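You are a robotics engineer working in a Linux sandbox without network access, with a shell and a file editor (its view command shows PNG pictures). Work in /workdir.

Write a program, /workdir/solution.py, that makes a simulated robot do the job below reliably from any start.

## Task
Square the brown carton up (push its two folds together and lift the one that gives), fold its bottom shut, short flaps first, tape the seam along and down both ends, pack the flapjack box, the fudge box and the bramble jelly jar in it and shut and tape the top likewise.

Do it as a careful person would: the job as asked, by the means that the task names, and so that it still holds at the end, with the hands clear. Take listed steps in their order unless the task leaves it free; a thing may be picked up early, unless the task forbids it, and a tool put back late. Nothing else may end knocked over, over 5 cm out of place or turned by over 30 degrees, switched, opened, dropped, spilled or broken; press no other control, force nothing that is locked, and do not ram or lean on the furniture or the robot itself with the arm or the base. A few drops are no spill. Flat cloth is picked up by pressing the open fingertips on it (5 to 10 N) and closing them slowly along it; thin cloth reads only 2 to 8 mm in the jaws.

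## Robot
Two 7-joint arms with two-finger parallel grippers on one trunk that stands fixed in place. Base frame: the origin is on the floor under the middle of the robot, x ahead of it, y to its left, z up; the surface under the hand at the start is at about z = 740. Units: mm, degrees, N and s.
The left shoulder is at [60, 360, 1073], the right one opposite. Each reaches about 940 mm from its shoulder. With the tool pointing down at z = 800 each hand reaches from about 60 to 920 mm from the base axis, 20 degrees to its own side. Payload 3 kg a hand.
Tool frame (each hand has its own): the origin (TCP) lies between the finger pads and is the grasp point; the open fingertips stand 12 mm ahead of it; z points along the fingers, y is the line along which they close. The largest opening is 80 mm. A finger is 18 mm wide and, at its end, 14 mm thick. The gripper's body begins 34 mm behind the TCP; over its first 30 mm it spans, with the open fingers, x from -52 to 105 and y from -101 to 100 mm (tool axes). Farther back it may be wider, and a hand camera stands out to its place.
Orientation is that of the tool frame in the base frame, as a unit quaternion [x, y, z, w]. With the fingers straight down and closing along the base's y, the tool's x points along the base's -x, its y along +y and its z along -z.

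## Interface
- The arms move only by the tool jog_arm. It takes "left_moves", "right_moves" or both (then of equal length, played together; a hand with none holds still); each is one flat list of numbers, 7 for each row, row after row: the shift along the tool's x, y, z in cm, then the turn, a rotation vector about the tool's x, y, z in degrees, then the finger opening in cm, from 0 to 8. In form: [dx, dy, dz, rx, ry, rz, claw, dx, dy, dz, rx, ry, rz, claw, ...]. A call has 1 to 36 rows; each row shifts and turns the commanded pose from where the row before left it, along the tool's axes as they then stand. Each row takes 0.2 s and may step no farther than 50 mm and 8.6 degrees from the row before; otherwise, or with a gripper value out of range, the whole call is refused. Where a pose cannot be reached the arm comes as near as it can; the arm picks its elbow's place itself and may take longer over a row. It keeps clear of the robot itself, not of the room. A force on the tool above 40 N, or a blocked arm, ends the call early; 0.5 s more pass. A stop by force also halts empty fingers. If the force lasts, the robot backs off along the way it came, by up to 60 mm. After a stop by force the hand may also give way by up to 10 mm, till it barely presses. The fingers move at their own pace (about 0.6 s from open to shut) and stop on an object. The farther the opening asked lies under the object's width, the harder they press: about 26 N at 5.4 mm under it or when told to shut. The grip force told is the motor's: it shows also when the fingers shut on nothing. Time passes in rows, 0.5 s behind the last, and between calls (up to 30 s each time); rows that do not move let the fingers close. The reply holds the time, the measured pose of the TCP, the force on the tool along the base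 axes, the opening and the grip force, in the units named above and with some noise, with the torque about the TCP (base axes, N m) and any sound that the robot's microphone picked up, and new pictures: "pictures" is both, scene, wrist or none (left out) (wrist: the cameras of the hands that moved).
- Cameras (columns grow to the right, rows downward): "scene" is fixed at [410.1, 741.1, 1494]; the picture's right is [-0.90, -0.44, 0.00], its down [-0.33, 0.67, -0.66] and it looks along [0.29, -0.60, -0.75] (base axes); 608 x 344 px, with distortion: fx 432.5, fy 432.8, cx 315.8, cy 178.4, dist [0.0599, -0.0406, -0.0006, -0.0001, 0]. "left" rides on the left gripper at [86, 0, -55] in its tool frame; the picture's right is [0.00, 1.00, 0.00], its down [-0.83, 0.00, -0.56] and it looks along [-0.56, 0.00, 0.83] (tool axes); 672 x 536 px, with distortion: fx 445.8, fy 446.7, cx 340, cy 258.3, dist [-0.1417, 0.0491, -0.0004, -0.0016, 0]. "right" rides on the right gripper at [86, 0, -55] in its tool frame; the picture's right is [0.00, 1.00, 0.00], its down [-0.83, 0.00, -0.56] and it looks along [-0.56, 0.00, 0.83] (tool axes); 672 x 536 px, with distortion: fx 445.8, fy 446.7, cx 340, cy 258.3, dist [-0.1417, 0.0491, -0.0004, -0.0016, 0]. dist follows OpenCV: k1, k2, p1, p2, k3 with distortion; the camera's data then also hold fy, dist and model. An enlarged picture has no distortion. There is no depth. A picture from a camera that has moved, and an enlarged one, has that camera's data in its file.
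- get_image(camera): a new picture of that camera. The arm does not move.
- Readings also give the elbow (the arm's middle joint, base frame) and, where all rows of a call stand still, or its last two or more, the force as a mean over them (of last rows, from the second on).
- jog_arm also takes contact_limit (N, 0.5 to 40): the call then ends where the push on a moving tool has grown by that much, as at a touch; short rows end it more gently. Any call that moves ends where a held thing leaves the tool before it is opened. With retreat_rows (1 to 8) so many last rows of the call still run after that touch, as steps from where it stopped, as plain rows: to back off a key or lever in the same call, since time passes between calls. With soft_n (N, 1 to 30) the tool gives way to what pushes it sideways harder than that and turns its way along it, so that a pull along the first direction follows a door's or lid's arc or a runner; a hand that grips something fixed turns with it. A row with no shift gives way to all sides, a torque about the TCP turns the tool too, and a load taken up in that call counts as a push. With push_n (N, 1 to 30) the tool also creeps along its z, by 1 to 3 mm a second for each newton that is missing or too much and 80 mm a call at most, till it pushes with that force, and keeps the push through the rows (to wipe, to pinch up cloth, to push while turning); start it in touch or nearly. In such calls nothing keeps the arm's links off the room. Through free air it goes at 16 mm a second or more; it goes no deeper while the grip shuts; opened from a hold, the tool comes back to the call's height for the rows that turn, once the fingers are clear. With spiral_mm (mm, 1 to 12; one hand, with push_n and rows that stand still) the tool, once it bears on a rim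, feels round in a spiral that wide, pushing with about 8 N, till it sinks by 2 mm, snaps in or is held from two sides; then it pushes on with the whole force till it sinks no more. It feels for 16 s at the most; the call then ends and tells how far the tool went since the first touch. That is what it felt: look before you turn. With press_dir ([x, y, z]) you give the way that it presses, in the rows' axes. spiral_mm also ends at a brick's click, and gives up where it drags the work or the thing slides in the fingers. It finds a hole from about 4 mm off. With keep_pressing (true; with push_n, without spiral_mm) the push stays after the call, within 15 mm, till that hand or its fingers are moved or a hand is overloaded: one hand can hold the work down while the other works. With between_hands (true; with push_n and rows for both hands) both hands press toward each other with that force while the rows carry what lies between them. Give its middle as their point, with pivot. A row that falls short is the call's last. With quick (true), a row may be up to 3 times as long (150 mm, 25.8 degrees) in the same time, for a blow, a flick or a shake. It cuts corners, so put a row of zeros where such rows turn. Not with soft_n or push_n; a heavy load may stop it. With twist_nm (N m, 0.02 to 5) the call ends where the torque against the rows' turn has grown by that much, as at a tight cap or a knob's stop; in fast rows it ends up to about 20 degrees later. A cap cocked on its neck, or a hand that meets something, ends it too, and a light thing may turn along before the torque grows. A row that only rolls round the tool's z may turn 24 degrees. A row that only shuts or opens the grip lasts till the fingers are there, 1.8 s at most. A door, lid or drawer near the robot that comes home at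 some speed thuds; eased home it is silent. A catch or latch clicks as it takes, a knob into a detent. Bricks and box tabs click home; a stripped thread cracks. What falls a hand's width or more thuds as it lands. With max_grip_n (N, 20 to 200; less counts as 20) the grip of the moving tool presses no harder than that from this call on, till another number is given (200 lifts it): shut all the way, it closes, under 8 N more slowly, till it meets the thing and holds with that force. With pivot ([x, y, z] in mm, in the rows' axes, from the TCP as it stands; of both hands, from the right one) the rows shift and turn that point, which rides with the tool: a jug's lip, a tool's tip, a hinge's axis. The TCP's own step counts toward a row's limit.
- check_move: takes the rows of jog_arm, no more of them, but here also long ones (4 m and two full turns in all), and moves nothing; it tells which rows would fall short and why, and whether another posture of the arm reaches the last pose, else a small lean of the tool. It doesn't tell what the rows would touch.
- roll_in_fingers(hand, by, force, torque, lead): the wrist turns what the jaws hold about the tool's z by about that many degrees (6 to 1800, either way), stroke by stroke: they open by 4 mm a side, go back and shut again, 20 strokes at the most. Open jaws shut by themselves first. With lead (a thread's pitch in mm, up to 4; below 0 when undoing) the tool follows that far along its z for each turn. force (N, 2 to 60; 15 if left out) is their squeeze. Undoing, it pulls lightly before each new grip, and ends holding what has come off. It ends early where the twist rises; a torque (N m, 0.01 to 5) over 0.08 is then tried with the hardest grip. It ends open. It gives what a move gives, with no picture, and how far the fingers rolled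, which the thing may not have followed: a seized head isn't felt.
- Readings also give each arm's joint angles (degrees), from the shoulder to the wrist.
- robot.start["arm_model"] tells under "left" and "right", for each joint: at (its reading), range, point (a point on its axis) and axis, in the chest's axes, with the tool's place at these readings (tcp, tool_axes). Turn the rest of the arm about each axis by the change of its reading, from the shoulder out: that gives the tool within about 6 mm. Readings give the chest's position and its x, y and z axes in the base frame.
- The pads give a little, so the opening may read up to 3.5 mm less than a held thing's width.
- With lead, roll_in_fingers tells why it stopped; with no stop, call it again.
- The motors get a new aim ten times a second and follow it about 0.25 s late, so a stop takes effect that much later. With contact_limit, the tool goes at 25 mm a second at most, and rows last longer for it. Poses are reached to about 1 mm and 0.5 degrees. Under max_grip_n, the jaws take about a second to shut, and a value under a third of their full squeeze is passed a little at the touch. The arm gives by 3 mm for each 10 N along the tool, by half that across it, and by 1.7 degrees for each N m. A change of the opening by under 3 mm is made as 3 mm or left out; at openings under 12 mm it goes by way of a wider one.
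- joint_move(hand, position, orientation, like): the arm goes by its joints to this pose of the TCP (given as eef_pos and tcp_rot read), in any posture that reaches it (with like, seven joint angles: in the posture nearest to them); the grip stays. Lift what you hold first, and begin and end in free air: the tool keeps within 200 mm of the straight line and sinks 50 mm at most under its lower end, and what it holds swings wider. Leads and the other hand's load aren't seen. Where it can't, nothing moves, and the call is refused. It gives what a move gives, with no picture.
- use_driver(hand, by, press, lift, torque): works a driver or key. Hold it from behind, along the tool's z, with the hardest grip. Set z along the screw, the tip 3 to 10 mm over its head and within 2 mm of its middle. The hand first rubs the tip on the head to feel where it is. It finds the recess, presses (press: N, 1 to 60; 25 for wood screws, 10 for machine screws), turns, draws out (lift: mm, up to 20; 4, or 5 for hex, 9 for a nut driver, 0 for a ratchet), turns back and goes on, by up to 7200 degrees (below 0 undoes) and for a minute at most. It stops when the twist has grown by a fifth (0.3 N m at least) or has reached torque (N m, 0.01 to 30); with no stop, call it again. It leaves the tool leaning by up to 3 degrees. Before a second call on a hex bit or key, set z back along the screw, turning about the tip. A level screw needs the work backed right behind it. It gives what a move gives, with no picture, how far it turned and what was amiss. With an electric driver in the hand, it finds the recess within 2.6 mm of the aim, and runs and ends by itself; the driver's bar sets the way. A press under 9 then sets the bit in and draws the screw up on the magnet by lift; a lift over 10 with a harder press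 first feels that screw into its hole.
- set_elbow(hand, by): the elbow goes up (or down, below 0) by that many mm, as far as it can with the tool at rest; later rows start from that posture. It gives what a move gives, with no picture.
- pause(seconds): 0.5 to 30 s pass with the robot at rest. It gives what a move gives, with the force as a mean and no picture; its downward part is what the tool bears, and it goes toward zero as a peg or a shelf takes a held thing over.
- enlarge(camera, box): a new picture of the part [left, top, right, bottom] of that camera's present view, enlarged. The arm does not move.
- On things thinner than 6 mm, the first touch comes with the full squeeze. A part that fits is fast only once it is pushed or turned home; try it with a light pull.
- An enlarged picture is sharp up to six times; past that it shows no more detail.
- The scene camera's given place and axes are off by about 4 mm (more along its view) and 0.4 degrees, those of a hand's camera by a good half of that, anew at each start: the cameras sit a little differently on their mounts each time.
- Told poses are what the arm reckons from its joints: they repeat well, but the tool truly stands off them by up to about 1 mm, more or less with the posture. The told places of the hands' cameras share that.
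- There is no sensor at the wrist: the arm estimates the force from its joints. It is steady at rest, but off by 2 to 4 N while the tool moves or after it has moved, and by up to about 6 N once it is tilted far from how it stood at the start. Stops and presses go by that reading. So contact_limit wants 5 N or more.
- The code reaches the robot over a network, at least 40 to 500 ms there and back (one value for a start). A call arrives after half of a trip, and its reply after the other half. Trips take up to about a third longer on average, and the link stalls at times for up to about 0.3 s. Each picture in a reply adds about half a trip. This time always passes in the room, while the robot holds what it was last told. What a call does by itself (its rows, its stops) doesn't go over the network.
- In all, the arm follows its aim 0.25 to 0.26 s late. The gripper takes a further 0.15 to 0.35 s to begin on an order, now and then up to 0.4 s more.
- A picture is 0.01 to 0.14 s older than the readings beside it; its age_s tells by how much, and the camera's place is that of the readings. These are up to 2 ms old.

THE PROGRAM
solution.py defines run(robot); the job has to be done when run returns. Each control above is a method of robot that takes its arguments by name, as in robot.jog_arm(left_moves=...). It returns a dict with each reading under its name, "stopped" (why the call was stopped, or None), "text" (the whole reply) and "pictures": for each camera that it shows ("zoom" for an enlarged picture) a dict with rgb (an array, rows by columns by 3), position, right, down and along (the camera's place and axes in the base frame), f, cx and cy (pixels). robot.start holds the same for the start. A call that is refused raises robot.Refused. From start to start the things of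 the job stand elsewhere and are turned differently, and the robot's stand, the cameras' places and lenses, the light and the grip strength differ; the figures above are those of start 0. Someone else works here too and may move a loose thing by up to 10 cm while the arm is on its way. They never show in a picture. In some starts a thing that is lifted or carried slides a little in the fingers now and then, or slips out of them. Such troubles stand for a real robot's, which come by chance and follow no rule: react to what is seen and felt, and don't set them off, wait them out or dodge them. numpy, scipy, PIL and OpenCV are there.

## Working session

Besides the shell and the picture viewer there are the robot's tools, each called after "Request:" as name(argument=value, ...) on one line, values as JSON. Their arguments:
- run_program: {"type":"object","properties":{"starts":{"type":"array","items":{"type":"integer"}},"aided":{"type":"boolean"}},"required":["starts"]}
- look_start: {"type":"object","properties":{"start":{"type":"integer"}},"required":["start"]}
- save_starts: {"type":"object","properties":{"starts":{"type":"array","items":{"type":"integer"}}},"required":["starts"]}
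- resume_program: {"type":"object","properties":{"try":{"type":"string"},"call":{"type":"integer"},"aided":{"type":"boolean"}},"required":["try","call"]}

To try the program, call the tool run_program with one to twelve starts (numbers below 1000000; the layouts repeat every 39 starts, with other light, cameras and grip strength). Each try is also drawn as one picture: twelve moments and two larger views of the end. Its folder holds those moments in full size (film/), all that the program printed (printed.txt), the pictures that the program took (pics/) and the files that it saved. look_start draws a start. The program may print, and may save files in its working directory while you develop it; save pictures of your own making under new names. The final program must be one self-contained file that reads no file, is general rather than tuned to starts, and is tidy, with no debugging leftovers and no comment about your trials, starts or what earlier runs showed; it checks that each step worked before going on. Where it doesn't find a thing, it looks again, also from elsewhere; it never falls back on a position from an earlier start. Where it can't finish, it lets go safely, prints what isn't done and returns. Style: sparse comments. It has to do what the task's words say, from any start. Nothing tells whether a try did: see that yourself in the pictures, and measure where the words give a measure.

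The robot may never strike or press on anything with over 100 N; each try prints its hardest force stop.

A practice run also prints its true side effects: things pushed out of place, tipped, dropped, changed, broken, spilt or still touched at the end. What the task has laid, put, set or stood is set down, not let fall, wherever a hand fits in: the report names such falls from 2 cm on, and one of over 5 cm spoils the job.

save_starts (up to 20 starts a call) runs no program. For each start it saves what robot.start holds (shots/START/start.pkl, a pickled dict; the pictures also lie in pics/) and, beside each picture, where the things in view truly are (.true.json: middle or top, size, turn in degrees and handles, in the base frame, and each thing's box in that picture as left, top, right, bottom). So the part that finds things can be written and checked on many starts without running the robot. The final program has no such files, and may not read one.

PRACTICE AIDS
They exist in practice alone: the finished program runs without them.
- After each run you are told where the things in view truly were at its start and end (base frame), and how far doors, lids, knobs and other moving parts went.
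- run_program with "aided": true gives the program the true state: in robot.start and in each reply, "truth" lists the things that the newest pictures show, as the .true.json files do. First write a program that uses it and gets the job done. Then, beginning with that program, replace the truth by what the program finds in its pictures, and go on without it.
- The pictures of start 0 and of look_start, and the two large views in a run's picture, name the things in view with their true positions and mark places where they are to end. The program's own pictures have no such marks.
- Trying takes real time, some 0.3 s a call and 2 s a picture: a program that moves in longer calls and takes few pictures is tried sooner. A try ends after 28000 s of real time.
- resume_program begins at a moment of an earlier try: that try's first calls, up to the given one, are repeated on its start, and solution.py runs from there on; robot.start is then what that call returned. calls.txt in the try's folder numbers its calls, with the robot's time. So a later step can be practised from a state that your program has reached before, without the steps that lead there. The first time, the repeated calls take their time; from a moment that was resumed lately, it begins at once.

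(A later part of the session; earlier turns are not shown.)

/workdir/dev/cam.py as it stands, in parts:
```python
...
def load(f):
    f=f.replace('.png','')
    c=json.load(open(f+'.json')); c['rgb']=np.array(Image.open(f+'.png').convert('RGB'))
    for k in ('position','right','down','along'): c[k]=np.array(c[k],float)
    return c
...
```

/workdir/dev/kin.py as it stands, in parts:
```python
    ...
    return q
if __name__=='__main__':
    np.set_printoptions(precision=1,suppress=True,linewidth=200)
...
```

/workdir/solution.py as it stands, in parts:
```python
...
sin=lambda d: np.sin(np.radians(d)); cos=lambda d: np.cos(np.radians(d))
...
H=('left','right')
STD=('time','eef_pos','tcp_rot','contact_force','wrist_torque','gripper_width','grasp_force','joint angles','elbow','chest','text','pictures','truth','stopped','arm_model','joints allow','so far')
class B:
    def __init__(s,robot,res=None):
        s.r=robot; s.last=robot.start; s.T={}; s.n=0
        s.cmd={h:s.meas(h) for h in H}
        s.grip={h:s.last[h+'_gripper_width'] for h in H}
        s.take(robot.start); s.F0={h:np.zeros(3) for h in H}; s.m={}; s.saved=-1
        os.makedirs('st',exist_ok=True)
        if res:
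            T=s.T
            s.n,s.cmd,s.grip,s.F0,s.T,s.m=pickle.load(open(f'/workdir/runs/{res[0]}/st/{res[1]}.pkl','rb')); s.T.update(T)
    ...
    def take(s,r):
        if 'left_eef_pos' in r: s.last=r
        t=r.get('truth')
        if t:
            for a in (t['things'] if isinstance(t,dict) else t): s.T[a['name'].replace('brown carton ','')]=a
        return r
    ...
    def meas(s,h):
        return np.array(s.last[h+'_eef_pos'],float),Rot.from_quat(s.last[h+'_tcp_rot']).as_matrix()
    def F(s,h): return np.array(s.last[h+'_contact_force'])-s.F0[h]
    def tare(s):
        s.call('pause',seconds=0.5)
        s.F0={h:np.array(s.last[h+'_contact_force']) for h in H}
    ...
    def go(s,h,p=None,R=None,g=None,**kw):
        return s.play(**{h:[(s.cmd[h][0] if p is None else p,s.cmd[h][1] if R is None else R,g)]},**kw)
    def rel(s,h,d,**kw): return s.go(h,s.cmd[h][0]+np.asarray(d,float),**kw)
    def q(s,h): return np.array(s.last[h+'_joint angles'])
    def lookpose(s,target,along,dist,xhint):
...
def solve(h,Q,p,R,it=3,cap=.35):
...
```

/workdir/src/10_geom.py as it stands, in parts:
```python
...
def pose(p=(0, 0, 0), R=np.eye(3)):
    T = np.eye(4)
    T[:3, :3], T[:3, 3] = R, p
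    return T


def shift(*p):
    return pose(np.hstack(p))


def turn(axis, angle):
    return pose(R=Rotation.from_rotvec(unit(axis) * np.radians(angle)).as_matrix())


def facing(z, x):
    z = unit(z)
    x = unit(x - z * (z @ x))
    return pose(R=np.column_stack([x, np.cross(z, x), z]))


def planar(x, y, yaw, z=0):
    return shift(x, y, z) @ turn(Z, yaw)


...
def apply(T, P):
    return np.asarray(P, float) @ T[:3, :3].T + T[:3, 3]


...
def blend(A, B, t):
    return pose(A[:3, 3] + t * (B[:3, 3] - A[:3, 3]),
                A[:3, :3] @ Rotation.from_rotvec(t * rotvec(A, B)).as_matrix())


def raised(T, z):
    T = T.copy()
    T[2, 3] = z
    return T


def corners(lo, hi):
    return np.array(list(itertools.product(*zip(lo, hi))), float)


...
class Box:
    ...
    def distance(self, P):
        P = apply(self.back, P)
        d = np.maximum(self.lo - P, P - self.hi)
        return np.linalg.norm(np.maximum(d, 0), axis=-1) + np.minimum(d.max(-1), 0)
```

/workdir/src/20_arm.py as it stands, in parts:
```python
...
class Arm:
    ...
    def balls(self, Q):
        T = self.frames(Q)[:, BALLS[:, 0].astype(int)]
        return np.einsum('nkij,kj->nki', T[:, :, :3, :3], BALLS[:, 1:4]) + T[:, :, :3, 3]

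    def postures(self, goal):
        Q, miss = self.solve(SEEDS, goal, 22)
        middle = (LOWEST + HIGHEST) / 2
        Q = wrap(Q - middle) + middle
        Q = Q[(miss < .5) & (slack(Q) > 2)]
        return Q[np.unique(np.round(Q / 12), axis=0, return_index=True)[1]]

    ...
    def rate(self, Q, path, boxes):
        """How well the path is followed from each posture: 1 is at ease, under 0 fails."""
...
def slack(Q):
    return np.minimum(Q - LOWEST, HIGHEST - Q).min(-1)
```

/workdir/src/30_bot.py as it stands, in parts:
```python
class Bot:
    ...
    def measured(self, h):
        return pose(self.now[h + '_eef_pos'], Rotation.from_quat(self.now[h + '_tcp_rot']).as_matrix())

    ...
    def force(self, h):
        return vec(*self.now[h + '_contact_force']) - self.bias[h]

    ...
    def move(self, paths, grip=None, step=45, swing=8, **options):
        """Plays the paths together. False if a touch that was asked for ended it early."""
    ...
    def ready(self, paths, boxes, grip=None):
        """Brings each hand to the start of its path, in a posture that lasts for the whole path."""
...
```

View /workdir/runs/015_start4/film.png

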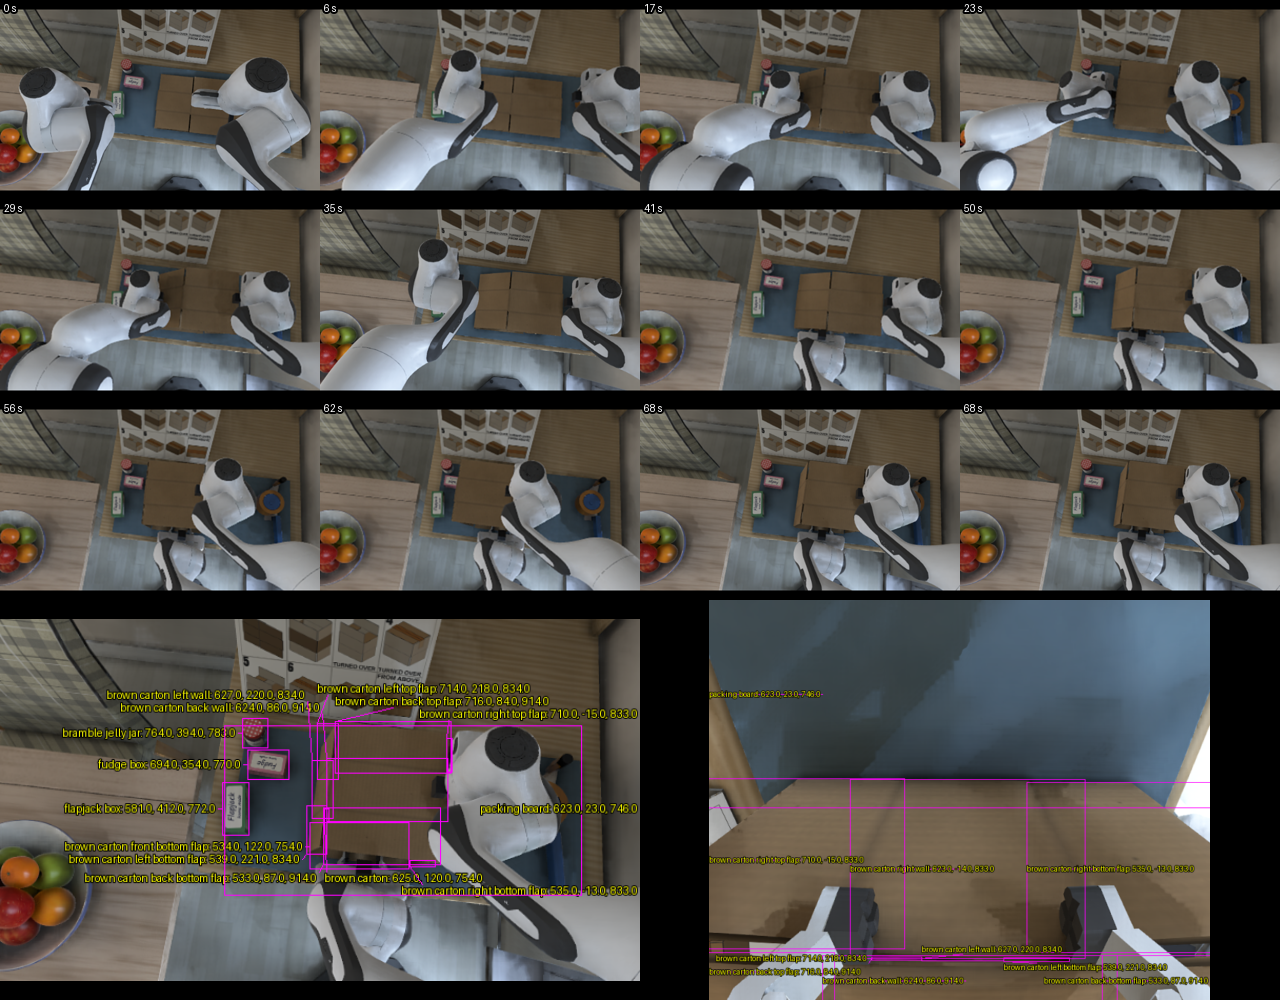

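```bash
cd /workdir && cat > src/50_job.py <<'E'

# The carton: inner half length and half width, half heights of the walls, flap length, card thickness.
LENGTH, WIDTH, LONG_WALL, SHORT_WALL, FLAP, CARD = 115, 80, 50.5, 47, 80, 3.5
# Fingers down, camera to the hand's own side.
OUTWARD = {h: facing(-Z, SIDE[h] * Y) for h in HANDS}
# From the fingertips' edge on the side away from the camera to the TCP.
FROM_EDGE = shift(9, 0, -12)


def leaning(h, angle):
    """Fingers down and inward, the wrist leaning to the hand's own side."""
    return turn(X, -SIDE[h] * angle) @ OUTWARD[h]


def touching(R, tips, point, normal):
    """The pose turned like R whose tips lie round the point, the nearest of them on the plane."""
    tips = apply(R, tips)
    middle = tips.mean(0)
    return shift(point - middle - normal * ((tips - middle) @ normal).min()) @ R


class Job:
    def __init__(self, robot):
        self.bot = Bot(robot)
        self.board = self.station = self.gun = None
        self.goods = {}

    def room(self):
        B = self.board
        boxes = [Box(B, (-335, -2000, -800), (2000, -450, 2000)), Box(B, (-2000, -2000, -800), (2000, -620, 2000)),
                 Box(B, (-200, -450, -800), (900, 460, 0)), Box(B, (-1500, 470, -800), (20, 2000, 28)),
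                 Box(B, (-440, 590, 0), (-120, 920, 180)), Box(B, (480, -500, 0), (900, 500, 850)),
                 Box(B @ shift(215, 0, -12) @ turn(Y, -58), (0, -60, -200), (310, 400, 0)),
                 Box(B, (-160, -380, 0), (160, -230, 45)), Box(B, (-170, 220, 0), (170, 460, 50)),
                 Box(np.eye(4), (-200, -170, 0), (110, 170, 1300))]
        return boxes

    def both(self, make, *values):
        return {h: [make(h, *np.atleast_1d(v)) for v in values] for h in HANDS}

    def lift_hands(self, hands=HANDS, height=330):
        bot = self.bot
        bot.move({h: [raised(bot.aim[h], max(bot.aim[h][2, 3], self.board[2, 3] + height))] for h in hands})

    def square_up(self, flat, goal):
        """flat, goal: on the board under the crease between the two walls that lie below."""
        bot = self.bot

        def fold(h, angle, squeeze, lift=0):
            frame = blend(flat, goal, np.interp(angle, [6, 80], [0, 1]))
            if h == 'left':
                y = 2 * LENGTH * cos(angle) + CARD * sin(angle) - squeeze
                return frame @ shift(0, y, 2 + 2 * LENGTH * sin(angle) + lift) @ OUTWARD[h] @ FROM_EDGE
            lean = np.interp(angle, [33, 86], [0, 35])
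            y = -2 * WIDTH - CARD * sin(angle) + squeeze
            return frame @ shift(0, y, 2 + 18 * sin(lean) + lift) @ leaning(h, lean) @ FROM_EDGE

        steps = [(0, 10), (6, 10), (13, 6), (28, 3), (42, 2), (56, 2), (70, 2), (85, 2)]
        plan = self.both(fold, (0, -9, 150), (0, -9, 20), (0, -9), *steps)
        bot.ready(plan, self.room(), dict.fromkeys(HANDS, 60))
        bot.move({h: p[1:3] for h, p in plan.items()}, step=25)
        bot.tare()
        bot.move({h: p[3:5] for h, p in plan.items()}, step=5)
        self.note('lift')
        bot.move({h: p[5:] for h, p in plan.items()}, step=12)
        self.note('open')
        bot.wait(2)
        flat = goal
        bot.move(self.both(fold, (70, 1), (56, 0), (42, 0), (30, 0), (22, 0), (22, -12), (22, -12, 25)), step=18)
        self.note('rest')
        self.lift_hands(['right'], 200)

    def set_creases(self, frame, rest):
        """Pins a flap and pushes the tube over the other way, till its creases stay square."""
        bot = self.bot
        pin = (frame @ shift(-SHORT_WALL - FLAP + 9, -60, CARD) @ facing(vec(sin(55), 0, -cos(55)), -Z)
               @ shift(-9, 0, -12))
        back = lambda x, z: shift(apply(frame, (x, 0, z)) - frame[:3, 3]) @ pin
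        path = [back(-60, 170), back(-40, 12), back(0, 5), back(0, -4)]
        bot.ready({'right': path}, self.room(), {'right': 0})
        bot.go('right', *path[1:3], grip=0, step=25)
        bot.tare()
        bot.go('right', path[3], step=5)
        self.note('pinned')

        def push(angle, gap=0, lift=0):
            under = np.interp(angle, [40, 80], [14, 22])
            r = 2 * LENGTH - (under / sin(angle) if angle > 90 else 0)
            y, z = r * cos(angle) + CARD * sin(angle), CARD + r * sin(angle) - CARD * cos(angle)
            return frame @ shift(0, y + gap, z - under * (angle <= 90) + lift) @ OUTWARD['left'] @ FROM_EDGE

        angles = list(np.arange(rest - 4, 130, 8)) + [134]
        path = [push(rest - 4, 10, 40), push(rest - 4, 10)] + [push(a) for a in angles]
        bot.ready({'left': path}, self.room())
        bot.go('left', *path[1:], step=18)
        self.note('over')
        bot.wait(20)
        bot.go('left', *[push(a) for a in (124, 112, 100, 90, 82)], push(82, 30), step=25)
        self.note('square')
        bot.move({'left': [push(82, 120)], 'right': [back(-40, 15)]}, step=25)
        bot.go('right', back(-60, 60), back(-60, 120) @ shift(0, -160, 0))

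    def quarter_turn(self, here, there, start, shut):
        """Squeezes the long walls and tips the carton away by 90 degrees, from `start`."""
        bot = self.bot
        hull = corners((-LENGTH - CARD, 0, -LONG_WALL - (CARD if shut else FLAP)), (LENGTH + CARD, 0, LONG_WALL + FLAP))

        def hold(h, t, lift, gap, up=0):
            height = lift - apply(turn(Y, start + 90 * t), hull)[:, 2].min()
            return (blend(here, there, t) @ shift(0, 0, height + up) @ turn(Y, 90 * t - 80)
                    @ shift(0, SIDE[h] * (WIDTH + CARD + gap), 15) @ leaning(h, 45) @ FROM_EDGE)

        turning = [(t, 14, -4) for t in np.linspace(0, 1, 13)]
        plan = self.both(hold, (0, 0, 45, 170), (0, 0, 30), (0, 0, -4), *turning, (1, 0, -4), (1, 0, 8), (1, 0, 25, 30),
                         (1, 0, 45, 230))
        bot.ready(plan, self.room(), dict.fromkeys(HANDS, 46))
        bot.move({h: p[1:2] for h, p in plan.items()}, dict.fromkeys(HANDS, 46), step=30)
        bot.tare()
        bot.move({h: p[2:3] for h, p in plan.items()}, step=8)
        self.note('squeezed')
        bot.move({h: p[3:-4] for h, p in plan.items()}, step=20, swing=4)
        self.note('turned')
        bot.move({h: p[-4:-2] for h, p in plan.items()}, step=5)
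        self.note('down')
        bot.move({h: p[-2:] for h, p in plan.items()}, step=35)

    def fold_short_flaps(self, frame, beyond):
        """frame: the middle of the tube. Each flap is bent past shut and held, so that it stays down."""
        bot = self.bot

        def press(h, angle, gap=0, lift=0):
            end = -SIDE[h]
            along, normal = vec(-end * sin(angle), 0, cos(angle)), vec(end * cos(angle), 0, sin(angle))
            r = np.interp(angle, [0, 45, 90, 135], [60, 52, 42, 44])
            point = vec(end * LENGTH, 0, SHORT_WALL + lift) + r * along + (CARD + gap) * normal
            R = turn(Y, end * np.interp(angle, [0, 70], [0, 16])) @ OUTWARD[h]
            return frame @ touching(R, [(0, 40, 12), (0, 54, 12)], point, normal)

        plan = self.both(press, (0, 18, 110), (0, 18), *range(0, 121, 10), beyond)
        bot.ready(plan, self.room(), dict.fromkeys(HANDS, 80))
        bot.move({h: p[1:2] for h, p in plan.items()}, dict.fromkeys(HANDS, 80), step=30)
        bot.tare()
        for k in (6, 11, 14, 16):
            bot.move({h: p[{6: 2, 11: 6, 14: 11, 16: 14}[k]:k] for h, p in plan.items()}, step=12)
            self.note('short')
        for wait in (2, 8, 15):
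            bot.wait(wait)
            self.note('held')
            bot.move(self.both(press, 110, 90, 70, 50), step=20)
            self.note('rest')
            if wait < 15:
                bot.move(self.both(press, 70, 90, 110, beyond), step=20)
        bot.move(self.both(press, (50, 10, 130)))

    def note(self, tag):
        pass

E
cat > dev/hook.py <<'E'

# ---------------------------------------------------------------- dev hooks
import os, pickle, time
np.set_printoptions(precision=1, suppress=True, linewidth=200)
LOG=open('log.txt','w'); os.makedirs('st',exist_ok=True)
def log(*a): print(*a,file=LOG,flush=True)
def ii(v): return '('+','.join('%d'%round(float(a)) for a in v)+')'
TR={}; DEV={'n':0,'job':None,'t0':time.time()}
def take(r):
    t=r.get('truth')
    if t:
        for a in (t['things'] if isinstance(t,dict) else t): TR[a['name'].replace('brown carton ','')]=a
_call=Bot.call
def call(self,name,**kw):
    save(); DEV['n']+=1
    r=_call(self,name,**kw); take(r)
    std=('time','eef_pos','tcp_rot','contact_force','wrist_torque','gripper_width','grasp_force','joint angles','elbow','chest','text','pictures','truth','stopped','arm_model','joints allow','so far','mean force')
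    extra={k:v for k,v in r.items() if not any(t in k for t in std)}
    if r.get('stopped') or extra: log('  !',DEV['n'],name,(r.get('stopped') or '')[:110],str(extra)[:300])
    return r
Bot.call=call
def save():
    j=DEV['job']
    if j: pickle.dump((DEV['n'],j.bot.aim,j.bot.opening,j.bot.bias,TR,{k:v for k,v in j.__dict__.items() if k not in('bot','eyes')}),open('st/%d.pkl'%DEV['n'],'wb'))
def start(robot,res=None):
    j=Job(robot)
    if res:
        DEV['n'],j.bot.aim,j.bot.opening,j.bot.bias,T,d=pickle.load(open('/workdir/runs/%s/st/%d.pkl'%res,'rb')); TR.update(T); j.__dict__.update(d)
    take(robot.start); DEV['job']=j
    return j
def tplanar(name,z=752,dyaw=0):
    t=[v for k,v in TR.items() if k.endswith(name)][0]; return planar(*t['centre'][:2],t['yaw']+dyaw,z)
def tcarton():
    f=vec(*TR['brown carton']['centre'])
    for a,b in (('front top flap','front bottom flap'),('back top flap','back bottom flap')):
        if a in TR and b in TR: pass
    return f
def note(self,tag):
    b=self.bot; c=TR.get('brown carton',{}); Bi=inv(self.board)
    s=' '.join('%s e%s F%s'%(h[0],ii(b.measured(h)[:3,3]-b.aim[h][:3,3]),ii(b.force(h))) for h in HANDS)
    w=' '.join('%s%s'%(n[:2],ii(apply(Bi,TR[n]['centre']))) for n in ('brown carton','back wall') if n in TR)
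    log(DEV['n'],'%.0fs'%b.now['time'],tag,s,'|',w,c.get('yaw'),c.get('tilt'),' '.join(''.join(w[0] for w in n.split())+'=%.0f'%t['now'] for n,t in sorted(TR.items()) if 'now' in t and abs(t['now'])>1 and n!='back wall'))
Job.note=note
Bot.note=lambda self,*a: log('   ',*a)
def run(robot):
    try: experiment(robot)
    except Exception:
        import traceback; log(traceback.format_exc())
    save(); log('end call',DEV['n'],'real %.0f s'%(time.time()-DEV['t0']))
E
cat > dev/e.py <<'E'
def experiment(robot):
    j=start(robot); b=j.bot
    j.board=tplanar('packing board',dyaw=90)
    flat=tplanar('brown carton',dyaw=90)@shift(0,-115,0)
    goal=j.board@shift(-30,80,0)
    j.square_up(flat,goal)
    B=tplanar('brown carton')  # only for the log
    j.set_creases(goal,TR['left wall']['now'])
    j.note('lying')
    j.station=j.board@planar(-35,0,-20)
    j.quarter_turn(goal@shift(0,-80,0),j.station,90,False)
    j.note('standing')
    b.call('get_image',camera='scene')
    j.fold_short_flaps(j.station@shift(0,0,130.5),133)
    j.note('done')
E
cat > dev/build.sh <<'E'
cd /workdir; cat src/*.py dev/hook.py dev/e.py > solution.py; python3 -m py_compile solution.py
E
sh dev/build.sh
cat > dev/dry.py <<'E'
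"""dry run: a fake robot that only follows kinematically"""
import sys,pickle,json,glob,os,numpy as np
os.makedirs('/workdir/tmp/dry',exist_ok=True); os.chdir('/workdir/tmp/dry')
exec(open('/workdir/solution.py').read())
class Fake:
    class Refused(Exception): pass
    def __init__(s,n):
        s.start=pickle.load(open(f'/workdir/shots/{n}/start.pkl','rb'))
        s.start['truth']=[t for f in glob.glob(f'/workdir/shots/{n}/pics/*.true.json') for t in json.load(open(f))['things']]
        s.q={h:vec(*s.start[h+'_joint angles']) for h in HANDS}; s.arm={h:Arm(h,vec(60,360*SIDE[h],1073)) for h in HANDS}
        s.T={h:pose(s.start[h+'_eef_pos'],Rotation.from_quat(s.start[h+'_tcp_rot']).as_matrix()) for h in HANDS}; s.t=0; s.w={h:80 for h in HANDS}; s.gap=1e3
    def reply(s):
        r={'stopped':None,'time':s.t,'pictures':{}}
        for h in HANDS:
            r[h+'_eef_pos']=s.T[h][:3,3]; r[h+'_tcp_rot']=Rotation.from_matrix(s.T[h][:3,:3]).as_quat(); r[h+'_joint angles']=s.q[h]
            r[h+'_contact_force']=[0,0,0]; r[h+'_gripper_width']=s.w[h]
        return r
    def jog_arm(s,left_moves=None,right_moves=None,**kw):
        M={h:np.reshape(m,(-1,7)) for h,m in zip(HANDS,(left_moves,right_moves)) if m}; gap=1e3; bad=0
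        for i in range(len(next(iter(M.values())))):
            for h,m in M.items():
                assert np.linalg.norm(m[i,:3])<=5 and np.linalg.norm(m[i,3:6])<=8.6
                s.T[h]=s.T[h]@pose(m[i,:3]*10,Rotation.from_rotvec(np.radians(m[i,3:6])).as_matrix()); s.w[h]=m[i,6]*10
                q,e=s.arm[h].solve(s.q[h],s.T[h]); s.q[h]=q[0]; bad=max(bad,e[0],-slack(q)[0])
            s.t+=.2
            P=[np.vstack([np.c_[s.arm[h].balls(s.q[h])[0],BALLS[:,4]],np.c_[apply(s.T[h],HB[:,:3]),HB[:,3]]]) for h in HANDS]
            gap=min(gap,(np.linalg.norm(P[0][:,None,:3]-P[1][None,:,:3],axis=-1)-P[0][:,None,3]-P[1][None,:,3]).min())
        if gap<25 or bad>1: log('  ?? call',DEV['n'],'arm gap %.0f bad %.0f'%(gap,bad))
        s.t+=.7; return s.reply()
    def joint_move(s,hand,position,orientation,like):
        s.T[hand]=pose(position,Rotation.from_quat(orientation).as_matrix()); s.q[hand]=vec(*like); s.t+=2.5; return s.reply()
    def pause(s,seconds): s.t+=seconds; return s.reply()
    def get_image(s,camera): return s.reply()
HB=np.array([(0,0,-130,48),(0,0,-165,46),(0,-62,-128,26),(0,90,-115,15),(88,0,-64,20),(50,0,-82,8),(-41,0,-62,18)]+[(0,y,z,21) for y in(-81,-40,0,40,81) for z in(-54,-88)],float)
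if __name__=='__main__':
    run(Fake(int(sys.argv[1]))); print(open('log.txt').read())
E
sed -i "s/TR\['left wall'\]\['now'\])/max(26,TR['left wall']['now']))/" dev/e.py; sh dev/build.sh; python3 dev/dry.py 4 | cut -c1-150 | grep -v 'F(0,0,0)'
```

```text
    ready right -1.66 [(array([ 48.,  22., -31., 117.,  16.,  45., -82.]), np.float64(0.91))]
    ready right -5.01 [(array([ -24.,   75.,   90.,  143., -129.,  105.,  117.]), np.float64(-3.73))]
Traceback (most recent call last):
  File "<string>", line 491, in run
  File "<string>", line 502, in experiment
  File "<string>", line 368, in set_creases
  File "<string>", line 269, in ready
Trouble: the right arm has no posture for its next move

end call 8 real 1 s
```

```bash
cd /workdir && cat > tmp/t.py <<'E'
import sys; sys.argv=['',4]; __name__='x'
exec(open('/workdir/dev/dry.py').read())
for n in (4,7,25,16,14):
    f=Fake(n); j=start(f); j.board=tplanar('packing board',dyaw=90); frame=j.board@shift(-30,80,0); room=j.room()
    for h in HANDS:
      for yaw in (0,20,35):
        pin=frame@shift(-118,-60,CARD)@turn(Z,-SIDE[h]*yaw)@facing(vec(sin(55),0,-cos(55)),-Z)@shift(-9,0,-12)
        arm=j.bot.arm[h]; Q=arm.postures(pin)
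        if not len(Q): print(n,h,yaw,'none'); continue
        sc=arm.rate(Q,[shift(0,0,120)@pin,pin],room); s0=arm.rate(Q,[pin,shift(0,0,120)@pin],room); i=np.argmax(s0)
        print(n,h,yaw,len(Q),Q[i].round(),round(s0[i],2),np.round([(b.distance(arm.balls(Q[i]))-BALLS[:,4]).min() for b in room]))
E
python3 tmp/t.py
```

```text
4 left 0 66 [ -36.   85.   65.  143. -158.   94.  116.] 0.14 [422. 592. 121. 177.  77. 625. 449. 255. 144. 114.]
4 left 20 24 [  38.   29.    3.  137. -154.   42. -189.] 0.47 [395. 565. 114. 354. 325. 686. 469. 258. 162.  30.]
4 left 35 none
4 right 0 81 [  52.   35.    0.  123. -112.   44. -204.] -0.49 [159. 230. 121. 413. 522. 702. 483. 182. 208.   1.]
4 right 20 32 [  45.   34.    3.  126. -141.   39. -197.] -0.01 [146. 222. 114. 467. 577. 672. 452. 143. 249.  20.]
4 right 35 none
7 left 0 85 [ -31.   92.   66.  145. -161.  104.  116.] 0.17 [422. 592. 121. 136.  57. 579. 388. 255. 109.  61.]
7 left 20 31 [  39.   28.   10.  140. -145.   47. -193.] 0.24 [401. 571. 114. 354. 296. 685. 467. 262. 162.  14.]
7 left 35 none
7 right 0 89 [  45.   31.   11.  134. -115.   52. -200.] -0.29 [130. 249. 121. 413. 522. 701. 483. 185. 208.   0.]
7 right 20 30 [  41.   29.   10.  137. -141.   46. -195.] 0.09 [126. 243. 114. 467. 575. 671. 452. 145. 249.  11.]
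7 right 35 none
25 left 0 79 [ -33.   92.   65.  146. -161.  104.  115.] 0.13 [422. 592. 121. 137.  56. 582. 391. 255. 109.  61.]
25 left 20 34 [  38.   27.    9.  142. -146.   47. -192.] 0.29 [399. 569. 114. 354. 303. 685. 468. 262. 162.  16.]
25 left 35 none
25 right 0 88 [  46.   32.   11.  132. -113.   52. -201.] -0.33 [124. 240. 121. 413. 522. 701. 483. 184. 208.  -1.]
25 right 20 34 [  42.   30.   10.  136. -140.   46. -196.] 0.04 [120. 235. 114. 467. 576. 671. 452. 144. 249.  10.]
25 right 35 8 [  14.   34.   31.  138. -161.   46. -204.] 0.14 [ 67. 211. 103. 504. 614. 633. 418. 104. 275.  84.]
16 left 0 69 [ -31.   85.   67.  125. -155.   81.  110.] 0.43 [422. 592. 121. 178.  80. 689. 479. 255. 157. 196.]
16 left 20 20 [  31.   38.    3.  117. -157.   32. -194.] 0.35 [402. 572. 114. 354. 333. 685. 467. 264. 162.  76.]
16 left 35 none
16 right 0 68 [  61.   44.  -21.  110. -114.   27. -202.] -0.52 [247. 269. 121. 413. 522. 702. 483. 183. 208.  -6.]
16 right 20 23 [  43.   41.   -5.  111. -151.   28. -192.] 0.31 [183. 249. 114. 467. 570. 669. 451. 149. 249.  46.]
16 right 35 none
14 left 0 78 [  17.   78.   57.   90. -147.   44.  103.] 0.81 [422. 592. 121. 230. 233. 693. 480. 255. 155. 106.]
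14 left 20 39 [  14.   81.   55.   83. -151.   21.   90.] 0.67 [477. 647. 103. 209. 215. 665. 449. 298. 100. 111.]
14 left 35 88 [  40.   63.   30.   76.  132.    5. -167.] 1.0 [414. 584. 103. 310. 331. 683. 467. 274. 125.  51.]
14 right 0 100 [ 152.  -32. -133.  156. -115.   75. -192.] 0.1 [136. 306. 121. 413. 522. 566. 482. 192. 208. 126.]
14 right 20 54 [ -31.   27.   43.  162. -139.   68. -195.] 0.4 [130. 300. 114. 467. 574. 575. 451. 146. 249.  99.]
14 right 35 37 [ -20.   21.   29.  164. -157.   61. -190.] 0.33 [136. 306. 103. 504. 595. 605. 419. 131. 275. 114.]
```

```bash
cd /workdir && python3 - <<'E'
s=open('src/50_job.py').read()
a=s.index('    def square_up'); b=s.index('    def quarter_turn')
new='''    def square_up(self, flat, goal):
        """flat, goal: on the board under the crease between the two walls that lie below."""
        bot = self.bot

        def fold(h, angle, squeeze, lift=0):
            frame = blend(flat, goal, np.interp(angle, [6, 70], [0, 1])) @ shift(0, 0, lift)
            if h == 'right':
                lean = np.interp(angle, [33, 86], [0, 36])
                y = -2 * WIDTH - CARD * sin(angle) + squeeze
                return frame @ shift(0, y, 2 + 18 * sin(lean)) @ leaning(h, lean) @ FROM_EDGE
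            # The finger rolls over the fold and slides down it, so that its drag holds the carton on the board.
            roll = np.interp(angle, [50, 80, 95, 134], [0, 32, 32, 0])
            below = np.interp(angle, [50, 78, 88, 134], [1.5, 8, 13, 25])
            lie = max(roll, angle - 90)
            return (frame @ shift(0, 2 * LENGTH * cos(angle), CARD + 2 * LENGTH * sin(angle)) @ turn(X, lie)
                    @ shift(0, CARD * sin(min(angle, 90)) - squeeze, -below) @ leaning(h, lie - roll) @ FROM_EDGE)

        steps = [(0, 10), (6, 10), (13, 6), (28, 3), (42, 2), (52, 2), (62, 1), (70, 1), (78, 1), (87, 1)]
        plan = self.both(fold, (0, -9, 150), (0, -9, 20), (0, -9), *steps)
        over = [fold('left', a, 0) for a in (95, 103, 111, 119, 127, 134)]
        away = [fold('right', 87, -15, 25), fold('right', 87, -120, 230)]
        bot.ready({'left': plan['left'] + over, 'right': plan['right'] + away}, self.room(), dict.fromkeys(HANDS, 60))
        bot.move({h: p[1:3] for h, p in plan.items()}, dict.fromkeys(HANDS, 60), step=25)
        bot.tare()
        bot.move({h: p[3:5] for h, p in plan.items()}, step=5)
        self.note('lift')
        bot.move({h: p[5:9] for h, p in plan.items()}, step=12)
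        self.note('half')
        bot.move({h: p[9:] for h, p in plan.items()}, step=12, swing=4)
        self.note('open')
        bot.go('right', *away, step=30)
        self.note('alone')
        for k in (0, 2, 4):
            bot.go('left', *over[k:k + 2], step=12)
            self.note('over')
        bot.wait(20)
        bot.go('left', *[shift(0, 0, 3) @ T for T in over[-2::-1]], fold('left', 88, -8, 3), fold('left', 84, -30, 30),
               step=20)
        self.note('rest')

'''
open('src/50_job.py','w').write(s[:a]+new+s[b:])
E
cat > dev/e.py <<'E'
def experiment(robot):
    j=start(robot); b=j.bot
    j.board=tplanar('packing board',dyaw=90)
    flat=tplanar('brown carton',dyaw=90)@shift(0,-115,0)
    goal=j.board@shift(-30,80,0)
    j.square_up(flat,goal)
    j.station=j.board@planar(-35,0,-20)
    if 'pause' in dir(robot) and not hasattr(robot,'gap'): return
    j.quarter_turn(goal@shift(0,-80,0),j.station,90,False)
    j.note('standing')
    b.call('get_image',camera='scene')
    j.fold_short_flaps(j.station@shift(0,0,130.5),133)
    j.note('done')
E
sh dev/build.sh; python3 dev/dry.py 4 | cut -c1-150 | grep -v 'F(0,0,0)'
```

```text
    ready right -2.21 [(array([ 59.,  25., -42., 116.,  23.,  47., -87.]), np.float64(0.44))]
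    ready left -52.06 [(array([ 110.,   46.,  -97.,  151.,  150.,   77., -207.]), np.float64(-5.19))]
Traceback (most recent call last):
  File "<string>", line 473, in run
  File "<string>", line 485, in experiment
  File "<string>", line 386, in quarter_turn
  File "<string>", line 269, in ready
Trouble: the left arm has no posture for its next move

end call 12 real 1 s
```

Request:
run_program(starts=[4,30], aided=true)

```text
start 4: the program ran to its end; ended at 50 s after 12 calls; force stops 0; side effects: none; picture: runs/018_start4/film.png
truly, at the start (base frame, mm): brown carton middle [623.0, 123.0, 754.0], turned -90.0 degrees; flapjack box middle [581.0, 412.0, 772.0], turned 8.0 degrees; brown carton inside top [579.0, 123.0, 835.0], turned -90.0 degrees; fudge box middle [694.0, 354.0, 770.0], turned 87.0 degrees; bramble jelly jar middle [764.0, 394.0, 783.0], turned -103.0 degrees; brown carton back bottom flap middle [531.0, -37.0, 763.0], turned to 0.0 degrees (shut 90.0, open 0.0); brown carton back wall middle [623.0, -37.0, 763.0], turned to 178.0 degrees (shut 90.0, open 0.0); brown carton front bottom flap middle [532.0, 123.0, 754.0], turned to 0.0 degrees (shut 90.0, open 0.0); packing board middle [623.0, 23.0, 746.0], turned -90.0 degrees; brown carton left bottom flap middle [536.0, 158.0, 760.0], turned to 0.0 degrees (shut 90.0, open 0.0); brown carton left wall middle [624.0, 158.0, 760.0], turned to 2.0 degrees (shut 90.0, open 0.0); brown carton back top flap middle [714.0, -38.0, 763.0], turned to 0.0 degrees (shut 90.0, open 0.0); mandarin middle [389.0, 778.0, 878.0], turned 160.0 degrees; apple middle [398.0, 754.0, 827.0], turned -160.0 degrees; orange middle [331.0, 728.0, 832.0], turned -86.0 degrees;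 brown carton front top flap middle [715.0, 122.0, 754.0], turned to 0.0 degrees (shut 90.0, open 0.0)
truly, at the end (base frame, mm): brown carton middle [594.0, 155.0, 870.0], turned 90.0 degrees; flapjack box middle [581.0, 412.0, 772.0], turned 8.0 degrees; fudge box middle [694.0, 354.0, 770.0], turned 87.0 degrees; bramble jelly jar middle [764.0, 394.0, 783.0], turned -103.0 degrees; brown carton left wall middle [594.0, 62.0, 986.0], turned to 95.2 degrees (shut 90.0, open 0.0); brown carton left bottom flap middle [506.0, 63.0, 986.0], turned to 0.0 degrees (shut 90.0, open 0.0); brown carton left top flap middle [681.0, 62.0, 986.0], turned to 0.0 degrees (shut 90.0, open 0.0); brown carton front bottom flap middle [503.0, 155.0, 870.0], turned to 0.0 degrees (shut 90.0, open 0.0); brown carton front top flap middle [685.0, 154.0, 870.0], turned to 0.0 degrees (shut 90.0, open 0.0); brown carton back wall middle [594.0, -9.0, 870.0], turned to 84.8 degrees (shut 90.0, open 0.0); blue tape gun middle [625.0, -280.0, 781.0], turned 5.0 degrees; brown carton back bottom flap middle [502.0, -9.0, 870.0], turned to -0.0 degrees (shut 90.0, open 0.0); brown carton back top flap middle [685.0, -9.0, 870.0], turned to -0.0 degrees (shut 90.0, open 0.0); brown carton right bottom flap middle [507.0, 83.0, 754.0], turned to 0.1 degrees (shut 90.0, open 0.0); brown carton right top flap middle [681.0, 83.0, 754.0], turned to 0.2 degrees (shut 90.0, open 0.0); packing board middle [623.0, 23.0, 746.0], turned -90.0 degrees
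truly, parts that move: brown carton back bottom flap turns from 90 (shut) to 0 (open) degrees: 0 at the start, 0 to 0 on the way, -0 at the end; brown carton back wall turns from 90 (shut) to 0 (open) degrees: 178 at the start, 45 to 178 on the way, 84.8 at the end; brown carton front bottom flap turns from 90 (shut) to 0 (open) degrees: 0 at the start, 0 to 0 on the way, 0 at the end; brown carton left bottom flap turns from 90 (shut) to 0 (open) degrees: 0 at the start, 0 to 0 on the way, 0 at the end; brown carton left wall turns from 90 (shut) to 0 (open) degrees: 2 at the start, 2 to 135 on the way, 95.2 at the end; brown carton back top flap turns from 90 (shut) to 0 (open) degrees: 0 at the start, 0 to 0 on the way, -0 at the end; brown carton front top flap turns from 90 (shut) to 0 (open) degrees: 0 at the start, 0 to 0 on the way, 0 at the end; brown carton left top flap turns from 90 (shut) to 0 (open) degrees: 0 at the start, 0 to 0 on the way, 0 at the end

start 30: the program ran to its end; ended at 52 s after 12 calls; force stops 0; side effects: none; picture: runs/018_start30/film.png
truly, at the start (base frame, mm): brown carton middle [632.0, 126.0, 754.0], turned -90.0 degrees; flapjack box middle [642.0, 387.0, 772.0], turned 146.0 degrees; brown carton inside top [587.0, 126.0, 835.0], turned -90.0 degrees; fudge box middle [484.0, 296.0, 770.0], turned 45.0 degrees; bramble jelly jar middle [773.0, 326.0, 783.0], turned 125.0 degrees; brown carton back wall middle [632.0, -34.0, 763.0], turned to 178.0 degrees (shut 90.0, open 0.0); brown carton back bottom flap middle [541.0, -34.0, 763.0], turned to 0.0 degrees (shut 90.0, open 0.0); brown carton back top flap middle [723.0, -34.0, 763.0], turned to 0.0 degrees (shut 90.0, open 0.0); packing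 board middle [632.0, 26.0, 746.0], turned -90.0 degrees; brown carton front bottom flap middle [541.0, 126.0, 754.0], turned to 0.0 degrees (shut 90.0, open 0.0); brown carton left wall middle [632.0, 161.0, 760.0], turned to 2.0 degrees (shut 90.0, open 0.0); brown carton front top flap middle [723.0, 126.0, 754.0], turned to 0.0 degrees (shut 90.0, open 0.0); brown carton left bottom flap middle [545.0, 161.0, 760.0], turned to 0.0 degrees (shut 90.0, open 0.0); brown carton left top flap middle [719.0, 161.0, 760.0], turned to 0.0 degrees (shut 90.0, open 0.0); blue tape gun middle [636.0, -277.0, 781.0], turned 5.0 degrees; apple middle [398.0, 754.0, 827.0], turned -160.0 degrees
truly, at the end (base frame, mm): brown carton middle [603.0, 161.0, 870.0], turned 90.0 degrees; flapjack box middle [642.0, 387.0, 772.0], turned 146.0 degrees; fudge box middle [484.0, 296.0, 770.0], turned 45.0 degrees; bramble jelly jar middle [773.0, 326.0, 783.0], turned 125.0 degrees; brown carton left wall middle [603.0, 66.0, 986.0], turned to 96.5 degrees (shut 90.0, open 0.0); brown carton left bottom flap middle [515.0, 67.0, 986.0], turned to 0.0 degrees (shut 90.0, open 0.0); brown carton left top flap middle [690.0, 66.0, 986.0], turned to 0.0 degrees (shut 90.0, open 0.0); brown carton front bottom flap middle [512.0, 162.0, 870.0], turned to 0.0 degrees (shut 90.0, open 0.0); brown carton front top flap middle [695.0, 161.0, 870.0], turned to 0.0 degrees (shut 90.0, open 0.0); brown carton back wall middle [602.0, -2.0, 870.0], turned to 83.5 degrees (shut 90.0, open 0.0); blue tape gun middle [636.0, -277.0, 781.0], turned 5.0 degrees; brown carton back top flap middle [693.0, -3.0, 870.0], turned to -0.0 degrees (shut 90.0, open 0.0); brown carton back bottom flap middle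 [511.0, -2.0, 870.0], turned to -0.0 degrees (shut 90.0, open 0.0); brown carton right bottom flap middle [515.0, 93.0, 754.0], turned to 0.3 degrees (shut 90.0, open 0.0); brown carton right top flap middle [690.0, 92.0, 754.0], turned to 0.1 degrees (shut 90.0, open 0.0); packing board middle [632.0, 26.0, 746.0], turned -90.0 degrees
truly, parts that move: brown carton back wall turns from 90 (shut) to 0 (open) degrees: 178 at the start, 45 to 178 on the way, 83.5 at the end; brown carton back bottom flap turns from 90 (shut) to 0 (open) degrees: 0 at the start, 0 to 0 on the way, -0 at the end; brown carton back top flap turns from 90 (shut) to 0 (open) degrees: 0 at the start, 0 to 0 on the way, -0 at the end; brown carton front bottom flap turns from 90 (shut) to 0 (open) degrees: 0 at the start, 0 to 0 on the way, 0 at the end; brown carton left wall turns from 90 (shut) to 0 (open) degrees: 2 at the start, 2 to 135.1 on the way, 96.5 at the end; brown carton front top flap turns from 90 (shut) to 0 (open) degrees: 0 at the start, 0 to 0 on the way, 0 at the end; brown carton left bottom flap turns from 90 (shut) to 0 (open) degrees: 0 at the start, 0 to 0 on the way, 0 at the end; brown carton left top flap turns from 90 (shut) to 0 (open) degrees: 0 at the start, 0 to 0 on the way, 0 at the end
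```

```bash
cd /workdir; for d in $(ls -d runs/* | tail -2); do echo $d; cat $d/log.txt | cut -c1-200; stat -c '%y %n' $d/solution.py $d/st/0.pkl $d/log.txt $d/film.png; done
```

```text
runs/018_start30
    ready right -2.56 [(array([ 53.,  25., -36., 114.,  20.,  47., -85.]), np.float64(0.53))]
4 12s lift l e(1,9,-1) F(1,18,-1) r e(0,-9,-2) F(0,-21,-2) | br(1,99,14) ba(0,-61,22) -90.0 6 lw=8
5 15s half l e(0,1,0) F(1,2,0) r e(0,0,-1) F(-1,-4,-5) | br(-21,126,92) ba(-21,-37,104) -90.0 51 lw=54
6 18s open l e(0,-1,8) F(-3,4,18) r e(-1,0,0) F(-3,-3,-2) | br(-30,88,117) ba(-30,-75,133) -91.0 84 lw=90
7 22s alone l e(1,0,8) F(-1,4,17) r e(0,1,0) F(-2,-1,-1) | br(-29,88,118) ba(-30,-76,118) -90.0 84 lw=84
8 24s over l e(0,-6,15) F(-3,-5,29) r e(0,1,0) F(-2,-1,-1) | br(-29,54,117) ba(-30,-109,116) 90.0 101 lw=101
9 26s over l e(0,0,-1) F(2,1,-1) r e(1,1,0) F(-2,-2,0) | br(-29,56,97) ba(-30,-107,92) 90.0 129 lw=128
10 28s over l e(1,-4,12) F(-3,-4,22) r e(0,1,0) F(-2,-2,0) | br(-29,31,98) ba(-30,-129,68) 90.0 145 lw=135
12 52s rest l e(0,0,-2) F(1,-1,-2) r e(1,1,-1) F(-1,-2,-1) | br(-29,135,118) ba(-30,-28,118) 90.0 97 lw=96
    ready left -72.0 [(array([ 107.,   46.,  -96.,  149.,  149.,   78., -207.]), np.float64(-4.56))]
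Traceback (most recent call last):
  File "solution.py", line 473, in run
    try: experiment(robot)
         ~~~~~~~~~~^^^^^^^
  File "solution.py", line 485, in experiment
    j.quarter_turn(goal@shift(0,-80,0),j.station,90,False)
    ~~~~~~~~~~~~~~^^^^^^^^^^^^^^^^^^^^^^^^^^^^^^^^^^^^^^^^
  File "solution.py", line 386, in quarter_turn
    bot.ready(plan, self.room(), dict.fromkeys(HANDS, 46))
    ~~~~~~~~~^^^^^^^^^^^^^^^^^^^^^^^^^^^^^^^^^^^^^^^^^^^^^
  File "solution.py", line 269, in ready
    raise Trouble('the %s arm has no posture for its next move' % h)
<run_path>.Trouble: the left arm has no posture for its next move

end call 12 real 74 s
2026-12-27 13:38:11.001960070 +0000 runs/018_start30/solution.py
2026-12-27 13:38:12.184439360 +0000 runs/018_start30/st/0.pkl
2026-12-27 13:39:25.431135060 +0000 runs/018_start30/log.txt
1970-01-01 00:00:00.000000000 +0000 runs/018_start30/film.png
runs/018_start4
    ready right -2.21 [(array([ 59.,  25., -42., 116.,  23.,  47., -87.]), np.float64(0.44))]
4 11s lift l e(1,9,-1) F(1,17,-1) r e(1,-9,-2) F(0,-19,0) | br(1,100,14) ba(0,-60,22) -90.0 6 lw=8
5 15s half l e(0,1,-1) F(1,2,0) r e(1,0,0) F(4,-4,-4) | br(-22,126,92) ba(-21,-37,104) -90.0 51 lw=54
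6 18s open l e(1,0,8) F(-2,4,18) r e(0,0,1) F(4,-1,-4) | br(-29,89,117) ba(-30,-73,134) -91.0 84 lw=90
7 20s alone l e(2,0,8) F(-1,3,18) r e(0,0,0) F(4,0,-3) | br(-29,89,118) ba(-30,-75,118) -91.0 84 lw=84
8 22s over l e(1,-5,16) F(-2,-4,30) r e(0,0,0) F(4,1,-2) | br(-29,55,117) ba(-30,-109,116) 90.0 101 lw=101
9 24s over l e(1,1,-1) F(1,0,0) r e(0,0,0) F(2,-1,-3) | br(-28,57,97) ba(-29,-105,91) 90.0 129 lw=128
10 26s over l e(2,-3,12) F(0,-3,22) r e(0,0,0) F(4,-2,-2) | br(-28,33,98) ba(-30,-127,68) 90.0 145 lw=135
12 50s rest l e(1,0,-1) F(1,0,-1) r e(0,0,0) F(3,-1,-3) | br(-29,132,118) ba(-29,-32,118) 90.0 95 lw=95
    ready left -54.67 [(array([ 110.,   46.,  -97.,  151.,  150.,   77., -207.]), np.float64(-5.17))]
Traceback (most recent call last):
  File "solution.py", line 473, in run
    try: experiment(robot)
         ~~~~~~~~~~^^^^^^^
  File "solution.py", line 485, in experiment
    j.quarter_turn(goal@shift(0,-80,0),j.station,90,False)
    ~~~~~~~~~~~~~~^^^^^^^^^^^^^^^^^^^^^^^^^^^^^^^^^^^^^^^^
  File "solution.py", line 386, in quarter_turn
    bot.ready(plan, self.room(), dict.fromkeys(HANDS, 46))
    ~~~~~~~~~^^^^^^^^^^^^^^^^^^^^^^^^^^^^^^^^^^^^^^^^^^^^^
  File "solution.py", line 269, in ready
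    raise Trouble('the %s arm has no posture for its next move' % h)
<run_path>.Trouble: the left arm has no posture for its next move

end call 12 real 71 s
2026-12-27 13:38:10.853268841 +0000 runs/018_start4/solution.py
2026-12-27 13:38:12.152017953 +0000 runs/018_start4/st/0.pkl
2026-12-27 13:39:22.673615320 +0000 runs/018_start4/log.txt
1970-01-01 00:00:00.000000000 +0000 runs/018_start4/film.png
```

```bash
cd /workdir
cat > tmp/t.py <<'E'
import sys; sys.argv=['',4]; __name__='x'
exec(open('/workdir/dev/dry.py').read())
def best(j,h,path):
    arm=j.bot.arm[h]; Q=arm.postures(path[0])
    if not len(Q): return -9,None
    sc=arm.rate(Q,path,j.room()); i=np.argmax(sc); return max(-9,sc[i]),Q[i].round()
for n in (25,4,8,16,14):
    f=Fake(n); j=start(f); j.board=tplanar('packing board',dyaw=90)
    for yaw in (0,-30):
      st=j.board@planar(-35,0,yaw); out=[]
      for p0 in (-80,-65,-55,-45,-35):
        o=''
        for h in HANDS:
            path=[st@shift(0,0,z)@turn(Y,p0+90*t)@shift(0,SIDE[h]*80,15)@leaning(h,45)@FROM_EDGE for t,z in ((0,118),(.5,180),(1,60))]
            sc,q=best(j,h,path); o+='%5.1f'%sc
        out.append('%d:%s'%(p0,o))
      print(n,yaw,' | '.join(out))
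E
python3 tmp/t.py
```

```text
25 0 -80: -0.4 -3.2 | -65: -1.2 -3.1 | -55: -0.4 -1.5 | -45:  0.3  0.1 | -35:  0.8  0.8
25 -30 -80: -0.5 -2.8 | -65:  0.9 -3.4 | -55:  1.0 -3.0 | -45:  1.0 -2.7 | -35:  0.8 -2.7
4 0 -80: -0.9 -2.9 | -65: -1.4 -1.9 | -55: -0.7 -0.8 | -45:  0.3  0.3 | -35:  1.0  1.0
4 -30 -80: -0.1 -2.6 | -65:  1.0 -2.8 | -55:  1.0 -2.0 | -45:  1.0 -1.9 | -35: -9.0 -1.8
8 0 -80:  0.1 -6.6 | -65:  0.3 -1.3 | -55:  0.6  0.3 | -45:  0.9  0.4 | -35:  1.0 -7.9
8 -30 -80:  0.4 -1.1 | -65: -9.0 -0.9 | -55: -9.0 -1.2 | -45: -9.0 -2.1 | -35: -9.0 -0.2
16 0 -80: -6.4 -6.4 | -65:  0.1 -0.8 | -55:  0.4  0.2 | -45:  1.0  0.9 | -35:  0.9  0.7
16 -30 -80:  0.3 -3.4 | -65: -9.0 -9.0 | -55: -9.0 -9.0 | -45: -9.0 -1.7 | -35: -9.0  0.4
14 0 -80: -9.0 -3.3 | -65: -9.0 -3.2 | -55: -9.0 -3.2 | -45: -9.0 -1.0 | -35: -9.0  0.4
14 -30 -80: -9.0 -4.5 | -65: -9.0 -4.6 | -55: -9.0 -5.1 | -45: -9.0 -9.0 | -35: -9.0 -9.0
```

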